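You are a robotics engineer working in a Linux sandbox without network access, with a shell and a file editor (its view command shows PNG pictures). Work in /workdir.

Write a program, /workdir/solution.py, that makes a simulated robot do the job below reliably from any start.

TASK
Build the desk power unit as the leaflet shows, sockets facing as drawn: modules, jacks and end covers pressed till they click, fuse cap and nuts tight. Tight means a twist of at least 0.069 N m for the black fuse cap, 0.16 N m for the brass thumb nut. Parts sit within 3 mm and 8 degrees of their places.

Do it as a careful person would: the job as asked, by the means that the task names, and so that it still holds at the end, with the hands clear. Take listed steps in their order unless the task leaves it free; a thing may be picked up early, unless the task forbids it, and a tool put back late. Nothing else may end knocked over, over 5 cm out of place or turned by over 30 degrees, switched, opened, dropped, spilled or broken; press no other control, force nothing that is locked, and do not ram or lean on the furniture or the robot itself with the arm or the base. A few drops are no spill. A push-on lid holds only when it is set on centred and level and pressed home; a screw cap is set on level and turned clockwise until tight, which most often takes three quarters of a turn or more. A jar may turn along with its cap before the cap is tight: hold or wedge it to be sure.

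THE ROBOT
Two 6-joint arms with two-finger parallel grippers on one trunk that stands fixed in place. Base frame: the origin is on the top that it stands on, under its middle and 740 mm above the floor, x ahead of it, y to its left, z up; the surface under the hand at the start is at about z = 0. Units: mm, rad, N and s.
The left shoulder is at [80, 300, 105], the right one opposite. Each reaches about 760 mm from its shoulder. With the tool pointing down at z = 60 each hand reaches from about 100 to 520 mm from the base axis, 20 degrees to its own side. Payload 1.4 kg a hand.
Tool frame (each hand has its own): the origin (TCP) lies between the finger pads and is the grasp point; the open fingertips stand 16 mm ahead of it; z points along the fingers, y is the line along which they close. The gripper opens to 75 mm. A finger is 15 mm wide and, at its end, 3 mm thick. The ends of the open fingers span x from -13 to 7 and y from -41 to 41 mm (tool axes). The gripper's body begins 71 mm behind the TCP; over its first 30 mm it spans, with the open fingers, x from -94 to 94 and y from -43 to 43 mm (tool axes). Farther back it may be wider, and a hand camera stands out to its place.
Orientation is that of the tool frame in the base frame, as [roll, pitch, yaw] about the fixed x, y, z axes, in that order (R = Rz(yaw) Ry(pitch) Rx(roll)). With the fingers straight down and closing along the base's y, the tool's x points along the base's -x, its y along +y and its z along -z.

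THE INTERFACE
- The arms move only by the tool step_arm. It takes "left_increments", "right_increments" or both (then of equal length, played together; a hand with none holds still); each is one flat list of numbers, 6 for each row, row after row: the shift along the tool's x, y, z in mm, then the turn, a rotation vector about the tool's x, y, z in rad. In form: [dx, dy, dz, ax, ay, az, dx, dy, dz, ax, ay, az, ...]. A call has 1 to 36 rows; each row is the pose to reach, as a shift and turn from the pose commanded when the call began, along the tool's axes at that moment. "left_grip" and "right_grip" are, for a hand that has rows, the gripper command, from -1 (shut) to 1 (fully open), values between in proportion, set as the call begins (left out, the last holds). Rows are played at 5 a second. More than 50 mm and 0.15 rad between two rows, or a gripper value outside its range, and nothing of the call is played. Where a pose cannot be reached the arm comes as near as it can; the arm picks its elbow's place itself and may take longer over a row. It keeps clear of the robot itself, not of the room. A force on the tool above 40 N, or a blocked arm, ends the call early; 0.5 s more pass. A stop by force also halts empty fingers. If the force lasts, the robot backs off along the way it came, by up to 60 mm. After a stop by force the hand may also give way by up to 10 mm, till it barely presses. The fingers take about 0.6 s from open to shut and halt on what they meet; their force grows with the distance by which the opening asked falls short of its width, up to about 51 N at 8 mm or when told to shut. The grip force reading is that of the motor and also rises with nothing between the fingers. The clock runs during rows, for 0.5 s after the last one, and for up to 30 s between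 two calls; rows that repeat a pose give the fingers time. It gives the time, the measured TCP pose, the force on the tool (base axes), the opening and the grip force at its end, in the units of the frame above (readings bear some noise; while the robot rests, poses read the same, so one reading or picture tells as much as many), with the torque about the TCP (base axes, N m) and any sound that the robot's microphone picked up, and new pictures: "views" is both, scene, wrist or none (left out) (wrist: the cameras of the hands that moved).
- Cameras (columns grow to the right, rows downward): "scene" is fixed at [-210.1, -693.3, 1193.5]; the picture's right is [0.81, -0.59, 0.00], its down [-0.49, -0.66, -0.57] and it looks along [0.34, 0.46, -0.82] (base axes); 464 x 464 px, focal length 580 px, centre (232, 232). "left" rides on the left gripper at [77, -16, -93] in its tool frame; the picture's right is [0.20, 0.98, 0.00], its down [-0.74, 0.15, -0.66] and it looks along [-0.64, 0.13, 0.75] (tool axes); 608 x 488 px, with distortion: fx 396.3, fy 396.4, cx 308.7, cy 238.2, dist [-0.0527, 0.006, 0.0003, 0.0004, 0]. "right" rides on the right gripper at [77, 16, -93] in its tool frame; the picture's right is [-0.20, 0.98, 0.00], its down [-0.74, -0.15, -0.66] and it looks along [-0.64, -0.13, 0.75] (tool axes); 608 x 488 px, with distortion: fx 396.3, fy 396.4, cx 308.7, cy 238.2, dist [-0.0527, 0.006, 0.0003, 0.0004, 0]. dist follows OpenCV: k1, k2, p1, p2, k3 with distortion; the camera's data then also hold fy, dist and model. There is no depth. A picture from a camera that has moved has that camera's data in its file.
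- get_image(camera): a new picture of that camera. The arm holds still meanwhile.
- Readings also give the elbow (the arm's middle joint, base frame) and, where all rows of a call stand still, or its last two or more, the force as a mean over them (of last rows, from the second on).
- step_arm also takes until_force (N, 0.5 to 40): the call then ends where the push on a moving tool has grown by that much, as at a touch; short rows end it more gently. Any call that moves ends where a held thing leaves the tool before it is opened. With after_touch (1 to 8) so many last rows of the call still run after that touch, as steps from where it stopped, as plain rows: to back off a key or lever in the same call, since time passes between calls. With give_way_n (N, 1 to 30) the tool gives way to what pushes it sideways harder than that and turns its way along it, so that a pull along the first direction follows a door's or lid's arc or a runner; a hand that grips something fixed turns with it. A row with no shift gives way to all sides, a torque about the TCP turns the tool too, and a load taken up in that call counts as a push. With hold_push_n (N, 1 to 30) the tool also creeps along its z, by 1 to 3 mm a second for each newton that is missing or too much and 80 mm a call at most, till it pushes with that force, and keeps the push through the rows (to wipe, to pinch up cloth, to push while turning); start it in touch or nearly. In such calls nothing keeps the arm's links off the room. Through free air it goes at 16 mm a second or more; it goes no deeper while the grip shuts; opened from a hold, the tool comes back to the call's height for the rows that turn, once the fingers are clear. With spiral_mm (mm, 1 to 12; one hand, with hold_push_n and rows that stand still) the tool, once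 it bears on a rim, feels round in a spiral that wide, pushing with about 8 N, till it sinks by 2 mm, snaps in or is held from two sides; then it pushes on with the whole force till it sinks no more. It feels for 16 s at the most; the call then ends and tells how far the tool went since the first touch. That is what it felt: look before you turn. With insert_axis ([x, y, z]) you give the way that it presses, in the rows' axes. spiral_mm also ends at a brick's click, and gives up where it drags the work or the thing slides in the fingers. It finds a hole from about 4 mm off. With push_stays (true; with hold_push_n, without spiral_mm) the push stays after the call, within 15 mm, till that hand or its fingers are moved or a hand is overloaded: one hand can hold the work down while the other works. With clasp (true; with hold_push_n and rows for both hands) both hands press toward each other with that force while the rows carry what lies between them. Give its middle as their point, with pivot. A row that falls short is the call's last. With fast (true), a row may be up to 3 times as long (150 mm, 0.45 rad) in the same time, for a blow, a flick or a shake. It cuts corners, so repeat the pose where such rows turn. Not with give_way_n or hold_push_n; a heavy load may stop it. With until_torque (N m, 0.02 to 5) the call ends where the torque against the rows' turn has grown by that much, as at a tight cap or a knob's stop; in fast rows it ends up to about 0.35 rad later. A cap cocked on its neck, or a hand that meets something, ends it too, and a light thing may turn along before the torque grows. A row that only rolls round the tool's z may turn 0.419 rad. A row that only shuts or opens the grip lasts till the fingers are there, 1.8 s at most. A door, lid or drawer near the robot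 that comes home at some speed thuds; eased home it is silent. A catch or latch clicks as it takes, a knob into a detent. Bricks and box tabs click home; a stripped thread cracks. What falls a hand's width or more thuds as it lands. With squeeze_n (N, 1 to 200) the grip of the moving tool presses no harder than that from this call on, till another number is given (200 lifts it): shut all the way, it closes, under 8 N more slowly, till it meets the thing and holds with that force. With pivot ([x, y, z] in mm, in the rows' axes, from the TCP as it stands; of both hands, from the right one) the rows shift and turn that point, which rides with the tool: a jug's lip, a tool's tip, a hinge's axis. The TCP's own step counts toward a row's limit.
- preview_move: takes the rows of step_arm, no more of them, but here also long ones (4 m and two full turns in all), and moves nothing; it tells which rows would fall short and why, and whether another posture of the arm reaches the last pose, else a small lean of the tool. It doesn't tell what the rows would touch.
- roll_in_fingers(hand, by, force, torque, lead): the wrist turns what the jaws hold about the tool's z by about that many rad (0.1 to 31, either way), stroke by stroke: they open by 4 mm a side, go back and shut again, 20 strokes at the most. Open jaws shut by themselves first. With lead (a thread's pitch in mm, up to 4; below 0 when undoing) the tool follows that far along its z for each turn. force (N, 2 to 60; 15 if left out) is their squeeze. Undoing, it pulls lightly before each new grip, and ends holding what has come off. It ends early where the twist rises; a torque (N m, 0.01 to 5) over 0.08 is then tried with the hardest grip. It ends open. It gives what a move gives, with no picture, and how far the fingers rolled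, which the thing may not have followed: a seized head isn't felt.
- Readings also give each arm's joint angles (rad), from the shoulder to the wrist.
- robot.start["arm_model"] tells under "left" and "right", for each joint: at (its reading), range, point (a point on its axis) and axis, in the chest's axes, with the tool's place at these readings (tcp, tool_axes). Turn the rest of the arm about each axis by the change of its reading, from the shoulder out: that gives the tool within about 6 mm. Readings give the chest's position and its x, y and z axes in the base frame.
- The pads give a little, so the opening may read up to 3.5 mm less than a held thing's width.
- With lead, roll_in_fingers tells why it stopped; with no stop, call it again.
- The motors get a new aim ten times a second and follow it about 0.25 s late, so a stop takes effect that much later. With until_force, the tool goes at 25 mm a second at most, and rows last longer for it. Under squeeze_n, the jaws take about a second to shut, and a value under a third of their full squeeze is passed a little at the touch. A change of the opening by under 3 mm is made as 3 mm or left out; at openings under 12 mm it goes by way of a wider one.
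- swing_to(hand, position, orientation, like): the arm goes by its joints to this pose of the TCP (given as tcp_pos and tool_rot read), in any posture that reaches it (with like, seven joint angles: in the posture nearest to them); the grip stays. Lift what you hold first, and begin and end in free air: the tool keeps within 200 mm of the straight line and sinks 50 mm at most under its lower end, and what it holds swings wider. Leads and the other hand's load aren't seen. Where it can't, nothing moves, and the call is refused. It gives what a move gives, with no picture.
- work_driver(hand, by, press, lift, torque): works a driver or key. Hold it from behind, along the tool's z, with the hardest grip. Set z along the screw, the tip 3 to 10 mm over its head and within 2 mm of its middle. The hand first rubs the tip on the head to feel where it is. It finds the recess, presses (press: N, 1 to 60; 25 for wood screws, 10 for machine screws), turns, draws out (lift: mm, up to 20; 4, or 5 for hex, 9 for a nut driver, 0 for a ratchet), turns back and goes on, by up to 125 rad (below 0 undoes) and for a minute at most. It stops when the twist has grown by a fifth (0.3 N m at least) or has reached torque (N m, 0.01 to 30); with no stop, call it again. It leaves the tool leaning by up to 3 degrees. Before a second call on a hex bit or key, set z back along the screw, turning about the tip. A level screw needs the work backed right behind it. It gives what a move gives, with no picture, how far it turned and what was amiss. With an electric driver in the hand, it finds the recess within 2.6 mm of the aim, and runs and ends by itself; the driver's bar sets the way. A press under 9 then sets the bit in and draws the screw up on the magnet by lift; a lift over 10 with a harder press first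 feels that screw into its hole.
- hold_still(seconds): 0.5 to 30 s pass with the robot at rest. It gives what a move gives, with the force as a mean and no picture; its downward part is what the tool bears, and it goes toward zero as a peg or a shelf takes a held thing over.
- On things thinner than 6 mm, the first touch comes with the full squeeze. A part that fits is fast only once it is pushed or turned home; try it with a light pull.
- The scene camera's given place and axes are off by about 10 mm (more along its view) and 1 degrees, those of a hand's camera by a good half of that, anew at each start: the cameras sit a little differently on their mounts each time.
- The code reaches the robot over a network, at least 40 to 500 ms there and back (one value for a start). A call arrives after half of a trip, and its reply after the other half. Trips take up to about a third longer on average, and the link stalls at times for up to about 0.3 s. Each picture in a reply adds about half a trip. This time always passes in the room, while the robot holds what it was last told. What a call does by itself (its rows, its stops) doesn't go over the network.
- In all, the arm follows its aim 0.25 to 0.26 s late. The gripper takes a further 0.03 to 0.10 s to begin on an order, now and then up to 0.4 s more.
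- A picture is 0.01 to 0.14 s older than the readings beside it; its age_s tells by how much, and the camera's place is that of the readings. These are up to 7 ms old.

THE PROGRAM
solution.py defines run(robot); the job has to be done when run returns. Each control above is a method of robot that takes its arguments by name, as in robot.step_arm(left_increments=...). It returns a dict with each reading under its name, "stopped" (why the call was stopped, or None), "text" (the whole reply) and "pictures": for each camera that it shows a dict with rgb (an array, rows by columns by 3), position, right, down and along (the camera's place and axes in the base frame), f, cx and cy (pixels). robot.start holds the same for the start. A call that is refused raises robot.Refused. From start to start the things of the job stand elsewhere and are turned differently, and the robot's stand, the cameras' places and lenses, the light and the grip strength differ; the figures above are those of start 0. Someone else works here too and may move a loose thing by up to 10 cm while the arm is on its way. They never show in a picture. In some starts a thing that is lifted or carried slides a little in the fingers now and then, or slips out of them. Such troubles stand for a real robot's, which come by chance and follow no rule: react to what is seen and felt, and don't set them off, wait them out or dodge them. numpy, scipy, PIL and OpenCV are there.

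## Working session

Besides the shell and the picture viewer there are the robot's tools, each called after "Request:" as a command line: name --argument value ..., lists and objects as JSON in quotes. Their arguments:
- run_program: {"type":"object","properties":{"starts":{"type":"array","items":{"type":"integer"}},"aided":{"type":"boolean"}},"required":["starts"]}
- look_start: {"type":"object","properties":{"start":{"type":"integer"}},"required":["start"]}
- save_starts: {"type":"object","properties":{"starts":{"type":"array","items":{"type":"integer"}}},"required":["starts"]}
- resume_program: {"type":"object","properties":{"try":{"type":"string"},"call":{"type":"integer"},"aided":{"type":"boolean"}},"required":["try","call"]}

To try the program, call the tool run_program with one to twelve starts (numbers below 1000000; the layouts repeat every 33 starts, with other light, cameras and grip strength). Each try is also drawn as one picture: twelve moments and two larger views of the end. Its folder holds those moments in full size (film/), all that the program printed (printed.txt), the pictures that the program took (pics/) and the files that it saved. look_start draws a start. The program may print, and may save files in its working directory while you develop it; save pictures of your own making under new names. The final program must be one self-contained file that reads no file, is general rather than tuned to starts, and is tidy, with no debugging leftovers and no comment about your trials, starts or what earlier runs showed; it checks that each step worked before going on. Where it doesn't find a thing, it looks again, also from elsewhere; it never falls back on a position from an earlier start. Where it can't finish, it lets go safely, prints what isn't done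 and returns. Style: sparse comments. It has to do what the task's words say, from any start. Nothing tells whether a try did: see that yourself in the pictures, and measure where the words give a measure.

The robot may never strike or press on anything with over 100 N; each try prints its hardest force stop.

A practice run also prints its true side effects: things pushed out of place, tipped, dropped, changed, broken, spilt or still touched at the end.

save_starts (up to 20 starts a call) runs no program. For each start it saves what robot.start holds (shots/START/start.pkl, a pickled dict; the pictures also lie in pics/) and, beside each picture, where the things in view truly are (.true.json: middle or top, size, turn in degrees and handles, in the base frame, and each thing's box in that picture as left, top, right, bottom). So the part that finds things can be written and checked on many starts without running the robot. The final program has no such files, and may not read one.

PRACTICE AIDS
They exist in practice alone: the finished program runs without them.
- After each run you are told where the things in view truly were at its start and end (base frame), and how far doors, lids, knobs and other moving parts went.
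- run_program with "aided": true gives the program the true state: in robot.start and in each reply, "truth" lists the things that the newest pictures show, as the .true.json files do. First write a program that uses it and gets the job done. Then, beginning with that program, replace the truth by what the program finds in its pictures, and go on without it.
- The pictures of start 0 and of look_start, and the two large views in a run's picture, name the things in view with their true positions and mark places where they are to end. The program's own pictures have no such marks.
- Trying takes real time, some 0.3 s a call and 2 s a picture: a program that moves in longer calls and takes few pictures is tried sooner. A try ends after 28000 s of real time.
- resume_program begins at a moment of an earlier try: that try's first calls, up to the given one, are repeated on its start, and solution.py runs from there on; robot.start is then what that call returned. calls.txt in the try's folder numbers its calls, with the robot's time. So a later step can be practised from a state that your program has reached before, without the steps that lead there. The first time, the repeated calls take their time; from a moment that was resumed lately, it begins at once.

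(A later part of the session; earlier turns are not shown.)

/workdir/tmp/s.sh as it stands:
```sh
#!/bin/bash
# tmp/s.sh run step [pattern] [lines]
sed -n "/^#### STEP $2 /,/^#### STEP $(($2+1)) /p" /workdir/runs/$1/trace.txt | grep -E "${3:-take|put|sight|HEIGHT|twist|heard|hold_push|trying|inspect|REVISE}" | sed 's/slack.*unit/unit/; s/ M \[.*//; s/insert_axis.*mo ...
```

```bash
cd /workdir && cat src/55_find.py; cat tmp/lib.py; cat tmp/q5.py
```

```text
# ---------------------------------------------------------------- finding things

CELL, CORNER, CELLS = 2., np.array([-260., -900.]), (560, 900)
ON_TOP, ANYHOW = np.array([1., 1, 0, 0, 0, 0.03]), np.array([1., 1, 1, 0.03, 0.03, 0.03])


def cells(points):
    return (points[..., :2] - CORNER) / CELL


def fill(image, points, value):
    cv2.fillConvexPoly(image, cv2.convexHull(np.int32(points[:, 1::-1] * 16 + 0.5)), value, shift=4)


def overhead(view, labels, z):
    """The labels of a view laid onto the map at a height."""
    K = np.array([[view.focal[0], 0, view.middle[0]], [0, view.focal[1], view.middle[1]], [0, 0, 1]])
    H = K @ inv(view.pose)[:3] @ np.array([[0, CELL, CORNER[0]], [CELL, 0, CORNER[1]], [0, 0, z], [0, 0, 1]])
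    steep = view.rays(grid(*[np.arange(4, n, 8) for n in view.size]))[..., 2].T < -0.45
    labels = labels * cv2.resize(np.uint8(steep), labels.shape[::-1])
    return cv2.warpPerspective(labels, H, CELLS[::-1], flags=cv2.INTER_NEAREST | cv2.WARP_INVERSE_MAP)


def unexplained(view, bodies, margin=2):
    return view.labels * ~(view.cover([(b.shape, b.pose) for b in bodies], margin) & (view.labels > SHADE))


def find_long(kind, views, bodies):
    """Slides and turns the footprint of the housing or the frame over what the views show."""
    maps = np.array([overhead(view, unexplained(view, bodies), 8) for view in views])
    field = np.float32(((maps > SHADE).sum(0) - np.isin(maps, (BARE, SHADE)).sum(0)) / ((maps > HIDDEN).sum(0) + 0.3))
    field = cv2.resize(field, None, fx=0.5, fy=0.5, interpolation=cv2.INTER_AREA)
    found = []
    for yaw in np.arange(-180, 0, 1.5) * DEG:
        inside = np.zeros((131, 131), np.uint8)
        for solid in kind.shape.solids:
            fill(inside, apply(turn(z=yaw), solid) / (2 * CELL) + 65, 1)
        ring = cv2.dilate(inside, disc(3)) - cv2.dilate(inside, disc(1))
        _, score, _, at = cv2.minMaxLoc(cv2.filter2D(field, -1, np.float32(inside / inside.sum() - ring / ring.sum())))
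        found.append((score, shift(*CORNER + (np.array(at[::-1]) * 2 + 0.5) * CELL) @ turn(z=yaw)))
    score, at = max(found, key=lambda pair: pair[0])
    return Body(kind, at) if score > 0.7 else None


def agreement(view, body, scene):
    """By how many pixels the colours go better with the body than without it, and how many it shows."""
    outline = view.project(apply(body.pose, body.shape.points))
    low, high = np.clip(outline.min(0), 0, view.size), np.clip(outline.max(0), 0, view.size)
    step = max(np.sqrt(np.prod(high - low) / 900), 1)
    pixels = grid(np.arange(low[0], high[0], step), np.arange(low[1], high[1], step)).reshape(-1, 2)
    _, _, paint, owner = view.cast(pixels, [body] + [b for b in scene if b is not body])
    labels = view.label_at(pixels)
    own = (owner == 0) & (MISFIT[0, labels] + MISFIT[paint, labels] > 0)
    return np.array([(MISFIT[0, labels] - MISFIT[paint, labels])[own].sum(), own.sum()]) * step ** 2


def near(bodies, spot, reach):
    return [b for b in bodies if norm(b.centre - spot) < b.shape.radius + reach]


def compare(guesses, views, scene, reaches=(6, 3)):
    """Fits rival guesses at one thing. Returns those that hold, each after its score."""
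    rows = []
    for body in guesses:
        body.loosen(4 * (ANYHOW if body.propped else ON_TOP))
        traces = fit([(view, body) for view in views], scene, reaches)
        rows.append([sum(t.support() * t.weight.sum() for t in traces), sum(t.weight.sum() for t in traces),
                     *sum(agreement(view, body, scene) for view in views)])
    found, sought, gain, area = np.array(rows).T + 1e-6
    close = norm(views[0].eye - guesses[0].centre) < 220
    upended = [(b.pose[2, 2] < -0.9) * (-0.04 if close and b.kind is NUT else 0.15) for b in guesses]
    scores = (found - 0.55 * sought) / sought.max() + gain / area.max() - upended
    shiny = np.array([body.kind is FUSE for body in guesses])
    coloured = (gain > np.where(found > 0.8 * sought, 0, 0.5) * area) & (area > 40)
    good = (found > (0.55 + 0.1 * shiny) * sought) & (shiny | coloured)
    return [(scores[i], guesses[i]) for i in np.flatnonzero(good)]


def orient(view, body, scene):
    """Turns a cap or cover end for end if its dark opening shows on the other face than believed."""
    hx, hy, _ = body.shape.marks[0][1].max(0)
    rim, darker = (hx + 0.8, 0.52) if body.kind.round else (hx + 1.85, 0.7)
    lines = spins(18)[:9] if body.kind.round else [shift(y=y) for y in np.linspace(hx - hy, hy - hx, 9)]
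    for z, sign in (0, 1), (body.shape.high[2], -1):
        points = np.array([apply(body.pose @ line, [(x, 0, z) for x in (-rim, rim, -hx / 3, hx / 3)]) for line in lines])
        pixels, shown = view.project(points), view.sees(points, [body] + scene).all(1)
        width = min(cv2.minAreaRect(np.float32(pixels[:, :2]).reshape(-1, 2))[1])
        if shown.sum() > 2 and width > 6:
            levels = view.sample(pixels)[shown].mean((0, 2))
            body.certainty += sign * width ** 2 * np.sign(darker * levels[:2].min() - levels[2:].mean())
    if body.certainty < 0:
        body.place(body.pose @ shift(z=body.shape.high[2]) @ turn(y=np.pi))
    body.certainty = min(abs(body.certainty), 400)


def read_number(view, body, scene):
    """Turns the number module end for end if its leading nought, the fuller digit, shows at the other end than believed."""
    points = np.array([apply(twin, FIRST_DIGIT) for twin in body.pose @ spins(2)])
    if unit(view.eye - points[0, 0]) @ body.pose[:3, 2] > 0.4 and view.sees(points, [body] + scene).all():
        first, last = view.sample(view.project(points))[..., 0].mean(1)
        body.place(body.pose @ turn(z=np.pi * (last > first)))
        body.certainty = 1.


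def likely(blob):
    guesses = sorted((guess for kind in LOOSE for guess in blob.guesses(kind)), key=lambda pair: pair[0])
    return [body for misfit, body in guesses[:20] if misfit < min(1.5 * guesses[0][0] + 0.8, 6)]


def surplus(guess, bodies):
    """What speaks against a guess because all of its kind are known already."""
    return 0.2 * (sum(body.kind is guess.kind for body in bodies) >= guess.kind.count)


def discover(fresh, views, bodies, allowed, most=3):
    """New bodies for the blobs that the known ones leave unexplained in the fresh views, each judged in `most` views."""
    new, tried = [], []
    for by_colour, alone in (False, 0.85), (True, 0.6), (True, 0.25):
        found = [b for view in fresh for b in blobs(view, unexplained(view, bodies + new), by_colour)]
        for blob in sorted((b for b in found if b.alone > alone and allowed(b)), key=lambda b: -b.merit):
            spot, scene = blob.spot, near(bodies + new, blob.spot, 120)
            if np.mean(blob.view.cast(blob.pixels, scene)[3] >= 0) > 0.3 or sum(norm(t - spot) < 25 for t in tried) > 2:
                continue
            labels = {v: v.label_at(v.project(spot)) for v in views if v is not blob.view and norm(v.eye - spot) < 700}
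            others = sorted((v for v in labels if labels[v] > SHADE), key=lambda v: norm(v.eye - spot))
            guesses = likely(blob) if list(labels.values()).count(BARE) <= len(others) + 1 else []
            if guesses:
                tried.append(spot)
                rivals = compare(guesses, [blob.view] + others[:most - 1], scene)
                for score, body in sorted(rivals, key=lambda pair: surplus(pair[1], bodies + new) - pair[0]):
                    if not any(overlap(body, other) for other in scene):
                        body.merit, body.score = blob.merit, score
                        new.append(body)
                        break
    return new


def find_fuse(view, bodies, allowed):
    """The fuse mirrors the top, so only specks of it may stand out. Tries it on each speck, standing and lying."""
    rests, found = [FUSE.rests[0], *spins(24)[:12] @ FUSE.rests[1]], []
    for blob in blobs(view, unexplained(view, bodies, 4), least=3):
        if blob.size < 18 and blob.alone > 0.6 and blob.range < 420 and allowed(blob):
            scene = near(bodies, blob.spot, 120)
            guesses = [Body(FUSE, shift(*(view.on_level(blob.middle, point[2]) - point)[:2]) @ rest)
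                       for rest in rests for point in apply(rest, np.outer((4, 16, 28), UP))]
            found += [pair for pair in compare(guesses, [view], scene) if not any(overlap(pair[1], b) for b in scene)]
    return [body for _, body in sorted(found, key=lambda pair: -pair[0])[:1]]


def overlap(body, other):
    inner = body.shape.centre + np.array([0, 0.4, 0.75])[:, None, None] * (body.shape.points - body.shape.centre)
    depth = apply(inv(other.pose) @ body.pose, inner.reshape(-1, 3)) @ other.shape.normals.T - other.shape.offsets
    return bool((np.maximum.reduceat(depth, other.shape.starts, 1) < 0).any())


def support(traces):
    return sum(t.support() * t.weight.sum() for t in traces) / (sum(t.weight.sum() for t in traces) + 1e-6)


def in_sight(view, bodies, reach):
    return [b for b in near(bodies, view.eye, reach) if view.shows(view.project(apply(b.pose, b.shape.points))).any()]


def fit_best(view, body, scene, starts, spread, reaches):
    """Fits a body from each of these poses, and leaves it where it fits best."""
    tries = []
    for start in starts:
        body.place(start)
        body.loosen(spread)
        tries.append((support(fit([(view, body)], scene, reaches)), body.pose))
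    body.score, at = max(tries, key=lambda pair: pair[0])
    body.place(at)


def fit_group(group, rough, views, others):
    """Fits bodies that are joined to the first of them, from several places near a rough pose."""
    offsets, tries = [inv(group[0].pose) @ body.pose for body in group], []
    for x, y in itertools.product(range(-42, 43, 14), (-10, 10)):
        drift = Unknown(6)
        for body, offset in zip(group, offsets):
            body.place(rough @ shift(x, y) @ offset)
            body.free(adjoint(inv(offset)) * 8 * ON_TOP, drift)
        for view in views:
            view.place(view.home)
            view.free(adjoint(inv(view.arm.mount)) * SLACK)
        traces = fit([(view, body) for view in views for body in in_sight(view, group, 500)], group + others, (16, 8, 3))
        tries.append((support(traces), group[0].pose))
    group[0].score, at = max(tries, key=lambda pair: pair[0])
    for body, offset in zip(group, offsets):
        body.place(at @ offset)


def calibrate(views, bodies, reaches):
    """Fits the arms' errors and all bodies to all views at once."""
    for view in views:
        view.arm.slack = np.zeros(6)
        view.arm.anchor(view, SLACK, learn=True)
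    for body in bodies:
        body.loosen(8 * ON_TOP)
    traces = fit([(view, body) for view in views for body in in_sight(view, bodies, 560)], bodies, reaches)
    for node in views + bodies:
        node.place(node.pose)
    return traces


import os
os.environ['OMP_NUM_THREADS']=os.environ['OPENBLAS_NUM_THREADS']='1'
import pickle,glob,json,time,sys
for f in sorted(glob.glob('/workdir/src/[0-9]*.py'))+['/workdir/src/dev.py']: exec(compile(open(f).read(),f,'exec'))
def pose_of(r,h): return pose(Rotation.from_euler('xyz',r[h+'_tool_rot']).as_matrix(),r[h+'_tcp_pos'])
def sheet(ims,c,f='/workdir/tmp/m.png',k=1):
    ims=list(ims)
    while len(ims)%c: ims.append(ims[0]*0)
    g=np.vstack([np.hstack(ims[i:i+c]) for i in range(0,len(ims),c)])
    cv2.imwrite(f,cv2.resize(g,None,fx=k,fy=k,interpolation=cv2.INTER_AREA))
LC=np.uint8([(0,0,0),(110,140,110),(80,100,80),(50,50,50),(140,140,140),(255,255,255),(0,0,255),(0,128,255),(0,255,255),(0,255,0),(255,0,0),(255,0,200)])
def plan_view(w,text=''):
    im=np.zeros(CELLS+(3,),np.uint8);im[w.inside>0]=(70,90,70);im[(w.votes>.3)]+=np.uint8((40,50,40));im[(w.votes<-.3)&(w.inside<0)]=(0,0,70)
    for b in [w.stand]+w.bodies:
        for s,p in zip(b.shape.solids,b.shape.paints[b.shape.starts]): fill(im,cells(apply(b.pose,s)),tuple(PALETTE[p][::-1]*1.25))
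    im=im[::-1,::-1][50:-50,40:-40].copy();cv2.putText(im,text,(4,26),0,1,(0,255,255),2)
    return im
def at_call(run,ck,n):
    """state of a checkpoint with the reply of call n"""
    b=load_state(f'/workdir/runs/{run}/ck_{ck}.pkl'); b.rig.robot=Replay('/workdir/runs/'+run,n); b.rig.reply=b.rig.robot.start
    for a in b.rig.arms: a.slack=np.zeros(6); a.command=a.read
    return b
exec(open('/workdir/tmp/lib.py').read())
for f in sys.argv[1:]:
    b=load_state(f); arm=b.last; view=b.picture(arm); t=time.time()
    if arm.held: h=arm.hold; b.see_load(arm,view); print(f,round(arm.held.score,2),tw(arm.hold@inv(h)))
    else:
        print(f,b.height(arm,STEPS[len(b.world.built)-2]),b.world.unit_fit,time.time()-t)
```

```bash
cd /workdir && cat src/30_vision.py; ls tmp/rp_051_start49*; cat tmp/rp2.py
```

```text
# ---------------------------------------------------------------- fitting edges

OPPONENT = np.array([[1 / 3, 1 / 3, 1 / 3], [0.7, -0.7, 0], [0.4, 0.4, -0.8]], np.float32)


class Unknown:
    """Numbers that a fit finds, each expected near zero with unit spread."""

    def __init__(self, size):
        self.value = np.zeros(size)


class Node:
    """A pose that a fit may change: its home, moved by a matrix times each of its unknowns."""

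    def __init__(self, at):
        self.place(at)

    def place(self, at):
        self.home, self.pose, self.terms = at, at, []

    def free(self, play, unknown=None):
        self.terms.append((unknown or Unknown(play.shape[1]), play))
        self.update()

    def update(self):
        if self.terms:
            self.pose = self.home @ from_twist(sum(play @ unknown.value for unknown, play in self.terms))


class Body(Node):
    def __init__(self, kind, at, propped=False):
        super().__init__(at)
        self.kind, self.shape, self.propped = kind, kind.shape, propped
        self.merit = self.score = self.certainty = 0.

    @property
    def centre(self):
        return apply(self.pose, self.shape.centre)

    def loosen(self, spread, axes=None):
        """Frees the body about its centre, along the base's axes or the given ones."""
        self.place(self.pose)
        spread = np.array(spread, float)
        self.free((adjoint(inv(self.pose) @ pose(axes, self.centre)) * spread)[:, spread > 0])


class View(Node):
    """One undistorted picture and the pose of its camera."""

    def __init__(self, picture, at):
        super().__init__(at)
        self.focal = np.array([picture['f'], picture.get('fy', picture['f'])])
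        self.middle = np.array([picture['cx'], picture['cy']])
        K = np.array([[self.focal[0], 0, self.middle[0]], [0, self.focal[1], self.middle[1]], [0, 0, 1]])
        self.size = np.array(picture['rgb'].shape[1::-1])
        maps = cv2.initUndistortRectifyMap(K, np.array(picture.get('dist', np.zeros(5)), float), None, K,
                                           tuple(map(int, self.size)), cv2.CV_32FC1)
        image = cv2.remap(np.uint8(picture['rgb']), *maps, cv2.INTER_CUBIC, borderMode=cv2.BORDER_REPLICATE)
        self.rgb = cv2.GaussianBlur(image, (0, 0), 0.6)
        self.hand = []
        self.labels = self.arm = self.read = None

    @property
    def eye(self):
        return self.pose[:3, 3]

    def project(self, points):
        local = apply(inv(self.pose), points)
        return local[..., :2] / np.maximum(local[..., 2:], 1) * self.focal + self.middle

    def rays(self, pixels):
        flat = (np.asarray(pixels, float) - self.middle) / self.focal
        return unit(np.concatenate([flat, np.ones(flat.shape[:-1] + (1,))], -1)) @ self.pose[:3, :3].T

    def on_level(self, pixels, z):
        rays, eye = self.rays(pixels), self.eye
        return eye + rays * (z - eye[2]) / np.minimum(rays[..., 2:], -1e-3)

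    def shows(self, pixels, border=3):
        return ((pixels > border) & (pixels < self.size - 1 - border)).all(-1)

    def sample(self, pixels):
        grid = np.float32(pixels).reshape(len(pixels), -1, 2)
        values = cv2.remap(self.rgb, grid, None, cv2.INTER_LINEAR, borderMode=cv2.BORDER_REPLICATE)
        return np.float32(values).reshape(pixels.shape[:-1] + (3,))

    def label_at(self, pixels, labels=None):
        column, row = np.moveaxis(np.clip(np.rint(pixels), 0, self.size - 1).astype(int), -1, 0)
        return (self.labels if labels is None else labels)[row, column]

    def cover(self, things, margin):
        """The pixels behind these pairs of shape and pose."""
        mask = np.zeros(self.rgb.shape[:2], np.uint8)
        for shape, at in things:
            for solid in shape.solids:
                local = apply(inv(self.pose) @ at, solid)
                front, back = local[local[:, 2] > 5], local[local[:, 2] <= 5][:, None]
                if len(front):
                    cut = front + (back - front) * (front[:, 2:] - 5) / (front[:, 2:] - back[..., 2:])
                    local = np.vstack([front, cut.reshape(-1, 3)])
                    outline = cv2.convexHull(np.int32(local[:, :2] / local[:, 2:] * self.focal + self.middle + 0.5))
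                    cv2.fillConvexPoly(mask, outline, 1)
        return cv2.dilate(mask, disc(margin)) > 0

    def cast(self, pixels, bodies):
        """What each pixel should show: distance, normal, paint and the index of the body (-1: the top)."""
        rays, eye = self.rays(pixels), self.eye
        distance = (eye[2] + 4) / np.maximum(-rays[:, 2], 1e-3)
        normal, paint, owner = np.tile(UP, (len(rays), 1)), np.zeros(len(rays), int), np.full(len(rays), -1)
        things = [(b.shape, b.pose) for b in bodies] + [(shape, self.pose @ at) for shape, at in self.hand]
        for index, (shape, at) in enumerate(things):
            towards = apply(at, shape.centre) - eye
            close = np.flatnonzero(towards @ towards - (rays @ towards) ** 2 < shape.radius ** 2)
            if len(close):
                d, n, p = shape.cast(apply(inv(at), eye), rays[close] @ at[:3, :3])
                first = d < distance[close]
                close = close[first]
                distance[close], normal[close], paint[close] = d[first], n[first] @ at[:3, :3].T, p[first]
                owner[close] = index
        return distance, normal, paint, owner

    def sees(self, points, bodies):
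        """Which of these points on the bodies' faces are in plain view."""
        pixels = self.project(points)
        distance = self.cast(pixels.reshape(-1, 2), bodies)[0].reshape(points.shape[:-1])
        return (np.abs(distance - norm(points - self.eye)) < 0.5) & self.shows(pixels)


class Trace:
    """Points on the edges of a body that a view should show, and the edges found across them."""

    def __init__(self, view, body, scene, spacing=5., most=500):
        self.view, self.body = view, body
        shape, eye = body.shape, view.eye
        front = shape.normals @ apply(inv(body.pose), eye) > shape.offsets
        one, other = front[shape.face_a], front[shape.face_b]
        edge = np.flatnonzero(np.where(shape.smooth, one != other, one | other))
        a, b = apply(body.pose, shape.a[edge]), apply(body.pose, shape.b[edge])
        closest = a + (b - a) * np.clip(((eye - a) * (b - a)).sum(1) / norm(b - a) ** 2, 0, 1)[:, None]
        count = np.ceil(norm(b - a) / norm(closest - eye) * view.focal[0] / spacing - 0.3).astype(int)
        self.edge = np.repeat(edge, count)
        self.share = (np.arange(count.sum()) - np.repeat(np.cumsum(count) - count, count) + 0.5) / np.repeat(count, count)
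        along = shape.b[self.edge] - shape.a[self.edge]
        self.points = shape.a[self.edge] + along * self.share[:, None]
        self.pixels = view.project(apply(body.pose, self.points))
        step = view.project(apply(body.pose, self.points + along / np.repeat(count, count)[:, None])) - self.pixels
        self.across = unit(step)[:, ::-1] * (1, -1)
        self.weight = np.minimum(norm(step) / 5, 1) / np.sqrt(1 + np.repeat(count, count) / 12)
        self.contrast = np.zeros((len(self.edge), 3))
        shown = np.flatnonzero(view.shows(self.pixels) & (self.weight > 0.08))
        self.keep(shown[::len(shown) // (2 * most) + 1])
        if len(self.edge):
            self.drop_hidden([body] + [b for b in scene if b is not body])

    def keep(self, chosen):
        for name in ('edge', 'share', 'points', 'pixels', 'across', 'weight', 'contrast'):
            setattr(self, name, getattr(self, name)[chosen])

    def drop_hidden(self, scene):
        n = len(self.edge)
        sides = np.vstack([self.pixels + k * self.across for k in (0.5, -0.5, 0, 2.5, -2.5)])
        distance, normal, paint, owner = (v.reshape(5, n, *v.shape[1:]) for v in self.view.cast(sides, scene))
        depth = norm(apply(self.body.pose, self.points) - self.view.eye)
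        own = (owner[:2] == 0).any(0) & (distance[2] > depth - 0.3)
        crease = 1 - (normal[0] * normal[1]).sum(1)
        step = np.abs(distance[0] - distance[1]) > 1.5 + depth / 150
        colours = PALETTE[paint[:2]]
        self.contrast = (colours[0] - colours[1]) @ OPPONENT.T / colours.mean((0, 2))[:, None]
        self.contrast[:, 0] -= np.clip(self.contrast[:, 0], -0.45, 0.45)
        self.contrast[norm(self.contrast) < 0.3] = 0
        plain = paint[0] == paint[1]
        self.weight = self.weight * np.where(plain, np.where((crease > 0.5) | step, 0.6, 0.25), 1)
        self.keep(own & (~plain | (crease > 0.1) | step) & (owner < len(scene)).all(0))

    def response(self, pixels, reach):
        """Strength of the edge at each whole step across, up to `reach` pixels to both sides."""
        steps = np.arange(-reach - 1, reach + 2)[:, None, None] * self.across[:, None, None, :]
        taps = np.array([-1.6, 0, 1.6])[:, None] * (self.across[:, ::-1] * (1, -1))[:, None, None, :]
        profile = self.view.sample(pixels[:, None, None, :] + steps + taps).mean(2) @ OPPONENT.T
        slope = profile[:, 2:] - profile[:, :-2]
        signed = np.maximum((slope * unit(self.contrast)[:, None]).sum(2), 0)
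        strength = np.where(self.contrast.any(1)[:, None], signed, norm(slope))
        return strength, ndimage.uniform_filter1d(profile[:, 1:-1, 0], 5, axis=1) + 40

    def search(self, reach):
        strength, level = self.response(self.pixels, reach + 1)
        before, here, after = strength[:, :-2], strength[:, 1:-1], strength[:, 2:]
        peaks = np.where((here >= before) & (here > after), here / level[:, 1:-1], 0)
        best = np.argsort(-peaks, 1)[:, :4]
        offset = np.arange(-reach, reach + 1) + (after - before) / np.maximum(4 * here - 2 * before - 2 * after, 1e-6)
        peaks = np.take_along_axis(peaks, best, 1)
        self.belief = peaks ** 2 / (peaks ** 2 + 0.05 ** 2) * (0.6 + 0.4 * np.minimum(peaks / 0.25, 1))
        self.found = (self.pixels * self.across).sum(1)[:, None] + np.take_along_axis(offset, best, 1)

    def match(self, blur):
        """Each point's distance from its edge, and the trust in it."""
        pixels = self.view.project(apply(self.body.pose, self.points))
        miss = (pixels * self.across).sum(1)[:, None] - self.found
        odds = self.belief * np.exp(-0.5 * np.minimum((miss / blur) ** 2, 50))
        total = odds.sum(1) + 1e-12
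        return (odds * miss).sum(1) / total, total / (total + 0.15)

    def equations(self, blur):
        """Normal equations for a small move of the body in the camera's frame."""
        miss, trust = self.match(blur)
        local = apply(inv(self.view.pose) @ self.body.pose, self.points)
        flat = self.across * self.view.focal / local[:, 2:]
        push = np.c_[flat, -(flat * local[:, :2]).sum(1) / local[:, 2]]
        J = np.c_[push, np.cross(local, push)]
        weighted = J.T * (trust * self.weight / blur ** 2)
        return weighted @ J, weighted @ miss

    def support(self):
        """The share of the edges that were found where they belong."""
        return float(self.match(0.9)[1] @ self.weight / (0.87 * self.weight.sum()))


def refine(traces, blurs):
    """Moves the views and bodies of the traces till the edges agree."""
    nodes = list(dict.fromkeys(n for t in traces for n in (t.view, t.body)))
    unknowns = list(dict.fromkeys(u for n in nodes for u, _ in n.terms))
    if not unknowns:
        return
    ends = np.cumsum([len(u.value) for u in unknowns])
    slots = {u: np.arange(end - len(u.value), end) for u, end in zip(unknowns, ends)}
    for blur in blurs:
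        H, g = np.eye(ends[-1]), np.concatenate([u.value for u in unknowns])
        for t in traces:
            if t.view.terms or t.body.terms:
                h, b = t.equations(blur)
                carry = adjoint(inv(t.view.pose) @ t.body.pose)
                J = np.hstack([-play for _, play in t.view.terms] + [carry @ play for _, play in t.body.terms])
                slot = np.concatenate([slots[u] for u, _ in t.view.terms + t.body.terms])
                np.add.at(H, np.ix_(slot, slot), J.T @ h @ J)
                np.add.at(g, slot, J.T @ b)
        step = -np.linalg.solve(H, g)
        for u in unknowns:
            u.value = u.value + step[slots[u]]
        for n in nodes:
            n.update()


def fit(pairs, scene, reaches=(8, 3)):
    """Fits pairs of a view and a body, seeking edges ever nearer. Returns the last traces."""
    traces = []
    for reach in reaches:
        traces = [t for t in (Trace(view, body, scene) for view, body in pairs) if len(t.edge) > 5]
        for t in traces:
            t.search(reach)
        if traces:
            refine(traces, np.geomspace(reach / 2, max(reach / 7, 0.7), 6))
    return traces


tmp/rp_051_start497:
log.pkl
trace.txt

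tmp/rp_051_start498:
log.pkl
trace.txt
# rp2.py run n n n : replays a dev run, saving the state when the picture of each of these calls is first used
import os,sys
os.environ['OMP_NUM_THREADS']=os.environ['OPENBLAS_NUM_THREADS']='1'
run_,NS=sys.argv[1],set(map(int,sys.argv[2:]));D=f'/workdir/tmp/rp_{run_}';os.makedirs(D,exist_ok=True);os.chdir(D)
exec(compile(open(f'/workdir/runs/{run_}/solution.py').read(),'sol','exec'))
R=Replay('/workdir/runs/'+run_,last=max(NS))
_p=Mover.picture
def _pp(s,arm):
    v=_p(s,arm)
    if R.n in NS: NS.discard(R.n); s.last=arm; save_state(s,f'at_{R.n}.pkl')
    return v
Mover.picture=_pp
checkpoint=lambda *a:0
snap=lambda *a:0
run(R)
```

```bash
cd /workdir && cat src/dev.py | head -190; tail -3 tmp/rp_051_start497/trace.txt | cut -c1-200
```

```text
# ================= development harness
import pickle, time, os, sys, traceback, glob, resource
cv2.setNumThreads(1)
np.set_printoptions(precision=2, suppress=True, linewidth=200)
_G = globals()
def _named():
    d = {}
    for n, v in list(_G.items()):
        if isinstance(v, type) and v.__module__ == Kind.__module__: d['c' + n] = v
    ks = LOOSE + [HOUSING, FRAME, STAND, FUSE]
    for k in ks: d['k' + k.name] = k; d['s' + k.name] = k.shape
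    for s in BOTH: d[f'kf{s}'] = FINGERS[s]; d[f'sf{s}'] = FINGERS[s].shape
    for i, s in enumerate([PALM, HAND] + LINKS): d[f'sx{i}'] = s
    d["cc"] = Builder
    return d
def save_state(obj, path):
    ids = {id(v): n for n, v in _named().items()}
    class P(pickle.Pickler):
        def persistent_id(self, o): return 'robot' if isinstance(o, (Tap, Replay)) else ids.get(id(o))
    import gzip
    with gzip.open(path, 'wb', 1) as f: P(f).dump(obj)
def load_state(path, robot=None):
    d = _named(); d['robot'] = robot
    class U(pickle.Unpickler):
        def persistent_load(self, n): return d[n]
    import gzip
    b = U(gzip.open(path, 'rb')).load()
    b.__class__ = Builder
    for o, d in [(b, dict(origin=None, used=[], block_tries=3, width=0, adrift=False, needed_fit=.6, written_off=0)), (b.rig, dict(clicks=0)), (b.world, dict(unit_fit=1, lost={}))] + [(a, dict(bumps=[], missed=[], shut=True, command=a.read, hand=SPHERES * (1, -np.sign(BASES[a.side][1]), 1, 1, -np.sign(BASES[a.side][1])))) for a in b.rig.arms] + [(x, dict(certainty=0, score=0, propped=False)) for x in b.world.bodies]:
        for k, v in d.items(): o.__dict__.setdefault(k, v)
    if not hasattr(b.world, 'far'): b.world.chart([])
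    return b
def pack(r):
    r = dict(r); r['pictures'] = {k: dict(p, rgb=cv2.imencode('.png', np.uint8(p['rgb']))[1]) for k, p in r.get('pictures', {}).items()}
    return r
def unpack(r):
    r = dict(r); r['pictures'] = {k: dict(p, rgb=cv2.imdecode(p['rgb'], 1)) for k, p in r['pictures'].items()}
    return r
def read_log(folder):
    L = []
    with open(folder + '/log.pkl', 'rb') as f:
        try:
            while True: L.append(pickle.load(f))
        except EOFError: return L
USUAL = ('time_s', 'left_', 'right_', 'left joints', 'right joints', 'chest ', 'picture', 'stops so far', 'truth', 'hardest press')
class Tap:
    def __init__(s, robot, n=0):
        s.robot, s.start, s.n, s.Refused = robot, robot.start, n, robot.Refused
        s.f = open('log.pkl', 'wb'); pickle.dump((n, 'start', {}, pack(s.start)), s.f)
    def __getattr__(s, name):
        def call(**kw):
            try: r = getattr(s.robot, name)(**kw)
            except s.Refused as e:
                print('REFUSED', name, e); raise
            s.n += 1; pickle.dump((s.n, name, kw, pack(r)), s.f); s.f.flush()
            odd = [l for l in r['text'].split('\n') if not l.startswith(USUAL) and l.strip()]
            if odd: print(f'   [{s.n}]', ' | '.join(odd)[:400])
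            return r
        return call
class Replay:
    class Refused(Exception): pass
    class End(BaseException): pass
    def __init__(s, folder, n=None, last=1e9):
        s.L = {e[0]: e for e in read_log(folder)}; s.n = min(s.L) if n is None else n; s.start = unpack(s.L[s.n][3]); s.last = last
    def __getattr__(s, name):
        def call(**kw):
            s.n += 1
            if s.n not in s.L or s.n > s.last: raise s.End()
            return unpack(s.L[s.n][3])
        return call
def draw(view, traces, k=1, text=''):
    im = (255 * np.clip(view.rgb[..., ::-1] / 230, 0, 1) ** .7).astype(np.uint8)
    im = cv2.resize(im, None, fx=k, fy=k, interpolation=cv2.INTER_CUBIC)
    for t in traces:
        px = view.project(apply(t.body.pose, t.points)); tr = t.match(.9)[1] if hasattr(t, 'found') else np.ones(len(px))
        for p, w in zip(px, tr): cv2.circle(im, tuple(int(v) for v in ((p + .5) * k - .5) * 16), 14, (0, 255, 0) if w > .5 else (0, 0, 255), -1, cv2.LINE_AA, 4)
    im = im[::-1, ::-1].copy(); cv2.putText(im, text, (4, 16), 0, .5, (0, 255, 255), 1)
    return im
def tw(M): return to_twist(M) * [1, 1, 1, 57.3, 57.3, 57.3]
def checkpoint(b, tag=''):
    if isinstance(b.rig.robot, Tap):
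        save_state(b, f'ck_{b.rig.robot.n}.pkl')
    print(f'== checkpoint {b.rig.robot.n} {tag} t={b.rig.reply["time_s"]} cpu={time.process_time():.0f} mem={resource.getrusage(0).ru_maxrss // 1024}')
def resume(robot):
    """the state saved at the moment that robot.start shows"""
    best = None
    for f in sorted(glob.glob(open('/workdir/tmp/resume.txt').read().strip())):
        b = load_state(f); r = b.rig.reply
        d = sum(np.abs(np.array(r[k]) - robot.start[k]).sum() for k in ('left_tcp_pos', 'right_tcp_pos', 'time_s'))
        if best is None or d < best[0]: best = d, f, b
    d, f, b = best
    print('resume', f, round(d, 1))
    b.rig.robot = Tap(robot, int(f.split('_')[-1][:-4])); b.rig.reply = robot.start
    for a in b.rig.arms:
        if not hasattr(a, 'command'): a.command = a.read
    return b
def _wrap(cls, name, after):
    f = getattr(cls, name)
    def g(self, *a, **k):
        pre = after(self, *a, **k); next(pre)
        r = f(self, *a, **k)
        try: pre.send(r)
        except StopIteration: pass
        return r
    setattr(cls, name, g)
def _n(arm): return arm.rig.robot.n
def snap(view, bodies, tag):
    if not isinstance(view.arm.rig.robot, Tap) and not os.environ.get('SNAP'): return
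    hand = view.hand; view.hand = [h for h in hand if not any(h[0] is b.shape for b in bodies)]
    T = [t for t in (Trace(view, b, bodies) for b in in_sight(view, bodies, 400)) if len(t.edge) > 3]
    for t in T: t.search(3)
    view.hand = hand
    cv2.imwrite(os.environ.get('SNAP', '') + f'v{_n(view.arm):03d}.jpg', draw(view, T, text=f'{_n(view.arm)} {tag}'), [1, 88])
def _look(self, arm):
    yield_ = yield
    print(f'  {_n(arm)} look {arm.side[0]} slack', (arm.slack * [1, 1, 1, 57, 57, 57]).round(1), f'unit {self.world.unit_fit:.2f}', tw(self.world.built[0].pose)[[0, 1, 5]].round(1))
    snap(yield_, self.world.bodies + [arm.held] * bool(arm.held), 'look')
def _load(self, arm, view):
    h = arm.hold; yield
    c = shift(*arm.held.shape.centre); d = tw(arm.hold @ inv(h)); d[:3] = (arm.hold @ c - h @ c)[:3, 3]
    print(f'  {_n(arm)} load gap {arm.gap - self.width:.1f} sup {arm.held.score:.2f} moved', d)
    if sys._getframe(2).f_code.co_name != 'look': snap(view, self.world.bodies + [arm.held], 'load')
def _glide(self, arm, *tools, **k):
    yield
    r = self.rig.reply
    print(f'  {_n(arm)} glide', arm.tool[:3, 3].round(1), 'miss', (arm.tool - tools[-1])[:3, 3].round(1), tw(arm.tool @ inv(tools[-1]))[3:].round(1), 'F', r[arm.side + '_wrist_force'])
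def _wait(self, arm, *a, **k):
    t = arm.tool; yield
    r = self.rig.reply
    print(f'  {_n(arm)} wait', a, k, 'moved', (arm.tool - t)[:3, 3].round(1), 'gap', arm.gap, r[arm.side + '_gripper_force'], 'F', r[arm.side + '_wrist_force'])
def _inspect(self, body, view):
    p = body.pose; r = yield
    print(f'  {_n(view.arm)} inspect {body.kind.name}', r, tw(inv(p) @ body.pose), self.world.loose[-1].kind.name, round(self.world.loose[-1].score, 2))
def _solve(self, choose):
    self.cost, _, self.chain = yield
def _probe(self, views):
    n, t = len(self.world.loose), time.time(); yield
    if time.time() - t > .2: print(f'  {_n(views[-1].arm)} PROBE {time.time() - t:.0f}s', *[f'FOUND {b.kind.name} {b.centre.round()} {b.pose[2, :3]} {b.score:.2f}' for b in self.world.loose[n:]])
def _drag(self, body):
    print(' DRAG', body.kind.name, body.centre.round()); yield
def _first(self, *a):
    r = yield; t = self.body.pose @ r[1]
    print(f' take {self.body.kind.name} at', self.body.centre.round(), f'up {self.body.pose[2, 2]:.1f} {r[0].side} tilt {np.arcsin(t[2, 0]) / DEG:.0f} w {r[2]:.0f} cost {self.cost:.1f} via', [self.places[p][:2, 3].round().tolist() for p in self.chain])
def _put(self, arm, tipped, place):
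    print(' put', place[:3, 3].round(), f'up {place[2, 2]:.1f} tipped {apart(tipped, place, 573) / 10:.0f} tilt {np.arcsin((tipped @ inv(arm.hold))[2, 0]) / DEG:.0f}'); yield
def _height(self, arm, step):
    body = self.world.built[-1]; r = yield
    print(f'  {_n(arm)} HEIGHT {body.kind.name}', np.round(r, 1), 'sup', round(body.score, 2), 'slack', (arm.slack * [1, 1, 1, 57, 57, 57]).round(1), f'unit {self.world.unit_fit:.2f}', tw(self.world.built[0].pose)[[0, 1, 5]].round(1))
    v = self.picture(arm); snap(v, self.world.bodies, 'height')
def _sight(self, arm, step):
    r = yield; d = inv(self.seat(step)) @ arm.tool @ arm.hold
    print(f'  {_n(arm)} sight', d[:3, 3].round(1), 'tilt', (d[:2, 2] / DEG).round(1))
def _twist(self, arm, tools, torque):
    q = arm.joints[5]; r = yield
    print(f'  {_n(arm)} twist arc {4 * len(tools)} tq {torque:.2f} turned {(arm.joints[5] - q) / DEG:.0f}', r, 'M', arm.reading('moment'), 'F', arm.reading('wrist_force'), 'lag', tw(inv(arm.command) @ arm.read).round(1))
def _revise(self, views):
    old = list(self.loose); yield
    ch = [f'{s}{b.kind.name}{b.centre.round()}' for s, A, B in (('-', old, self.loose), ('+', self.loose, old)) for b in A if b not in B]
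    if ch: print(f'  {_n(views[-1].arm)} REVISE', *ch)
def _travel(self, arm, tool, *a, **k):
    yield
    print(f'  {_n(arm)} travel {arm.side[0]}', arm.tool[:3, 3].round(), 'miss', (arm.tool - tool)[:3, 3].round(1))
def summary(b):
    w = b.world
    print('short', [(k.name, w.short_of(k)) for k in LOOSE + [FRAME, HOUSING] if w.short_of(k)])
def go(b, last=20):
    """the job from where the state stands"""
    try:
        for i in range(max(len(b.world.built) - 1, 0), last):
            print(f'#### STEP {i} {STEPS[i].kind.name}')
            b.install(STEPS[i]); checkpoint(b, f'step {i}')
            if os.path.exists('/workdir/tmp/stop'): break
    except Failed as e:
        print('GIVING UP', e)
    finally:
        b.withdraw()
        print('END built', len(b.world.built) - 1, f't={b.rig.reply["time_s"]}')
if not os.environ.get('QUIET'):
    for _c, _nn, _f in ((Handler, 'look', _look), (Handler, 'see_load', _load), (Handler, 'glide', _glide), (Mover, 'wait', _wait), (Handler, 'inspect', _inspect),
                    (Route, 'first_grasp', _first), (Route, 'solve', _solve), (Handler, 'drag', _drag), (Handler, 'probe', _probe), (Builder, 'sight', _sight), (Builder, 'twist', _twist), (World, 'revise', _revise), (Mover, 'travel', _travel), (Handler, 'put', _put), (Builder, 'height', _height)): _wrap(_c, _nn, _f)
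    del _c
class Log:
    def __enter__(s): s.out = sys.stdout; sys.stdout = open('trace.txt', 'w', buffering=1)
    def __exit__(s, *e):
        if e[0]: traceback.print_exc(file=sys.stdout); print(repr(e[1]), file=s.out)
        sys.stdout = s.out; return True
  177 look l slack [ 0.1 -0.8  0.2  0.2  0.   0.1] unit 0.00 [282.7  48.  -89.9]
  178 glide [226.5 467.6  19.1] miss [ 0.3 -0.4  0. ] [-0.2 -0.1 -0.2] F [0.3, -0.3, 3.5]
  180 glide [227.3 466.1  62.7] miss [ 0.5 -1.2 -0.9] [-0.  -0.1 -0.1] F [0.5, 0.1, -0.9]
```

```bash
cd /workdir; tmp/s.sh 051_start497 16 'take|put|inspect|trying|HEIGHT|REVISE|left the|slip|thud' 90 150
```

```text
 take thumb nut at [474. -41. 7.] up 1.0 left tilt 10 w 25 cost 1.3 via []
 528 inspect thumb nut True [-0.01 0.01 0. 0. 0. -1.66] thumb nut 1.13
 [534] stopped in row 6 (left hand): the held thing left the tool; the commanded pose is now the measured one
trying again: stopped in row 6 (left hand): the held thing left the tool; the commanded pose is now the measured one
 538 REVISE +thumb nut[ 515. -145. 12.]
 take thumb nut at [181. -13. 7.] up 1.0 left tilt 0 w 25 cost 0.0 via []
 540 inspect thumb nut True [-0. 0. 0. 0. 0. 0.14] thumb nut 1.22
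 557 HEIGHT thumb nut 5.8 sup 0.92 unit 0.93 [282.3 47.6 -89.9]
 558 HEIGHT thumb nut 4.4 sup 0.93 unit 0.90 [282.2 47.5 -89.9]
 563 HEIGHT thumb nut 4.1 sup 0.91 unit 0.85 [282.2 47.4 -90. ]
 568 HEIGHT thumb nut 3.8 sup 0.94 unit 0.85 [282.2 47.3 -90. ]
 573 HEIGHT thumb nut 3.3 sup 0.91 unit 0.85 [282.2 47.3 -90. ]
 578 HEIGHT thumb nut 3.0 sup 0.93 unit 0.85 [282.1 47.3 -90. ]
 583 HEIGHT thumb nut 2.6 sup 0.92 unit 0.87 [282.1 47.3 -90. ]
 588 HEIGHT thumb nut 2.4 sup 0.91 unit 0.83 [282. 47.3 -90. ]
 593 HEIGHT thumb nut 1.8 sup 0.93 unit 0.86 [282. 47.2 -90. ]
 598 HEIGHT thumb nut 1.9 sup 0.92 unit 0.85 [282. 47.3 -90.1]
 603 HEIGHT thumb nut 1.2 sup 0.92 unit 0.89 [282. 47.2 -90.1]
 608 HEIGHT thumb nut 0.9 sup 0.91 unit 0.88 [282. 47.2 -90.1]
 613 HEIGHT thumb nut 0.5 sup 0.91 unit 0.88 [282. 47.2 -90.2]
 618 HEIGHT thumb nut 0.1 sup 0.91 unit 0.88 [282. 47.1 -90.2]
 623 HEIGHT thumb nut -0.2 sup 0.92 unit 0.88 [282. 47.2 -90.2]
 628 HEIGHT thumb nut -0.4 sup 0.89 unit 0.90 [281.9 47.2 -90.2]
 634 HEIGHT thumb nut -0.6 sup 0.9 unit 0.88 [282. 47.3 -90.2]
```

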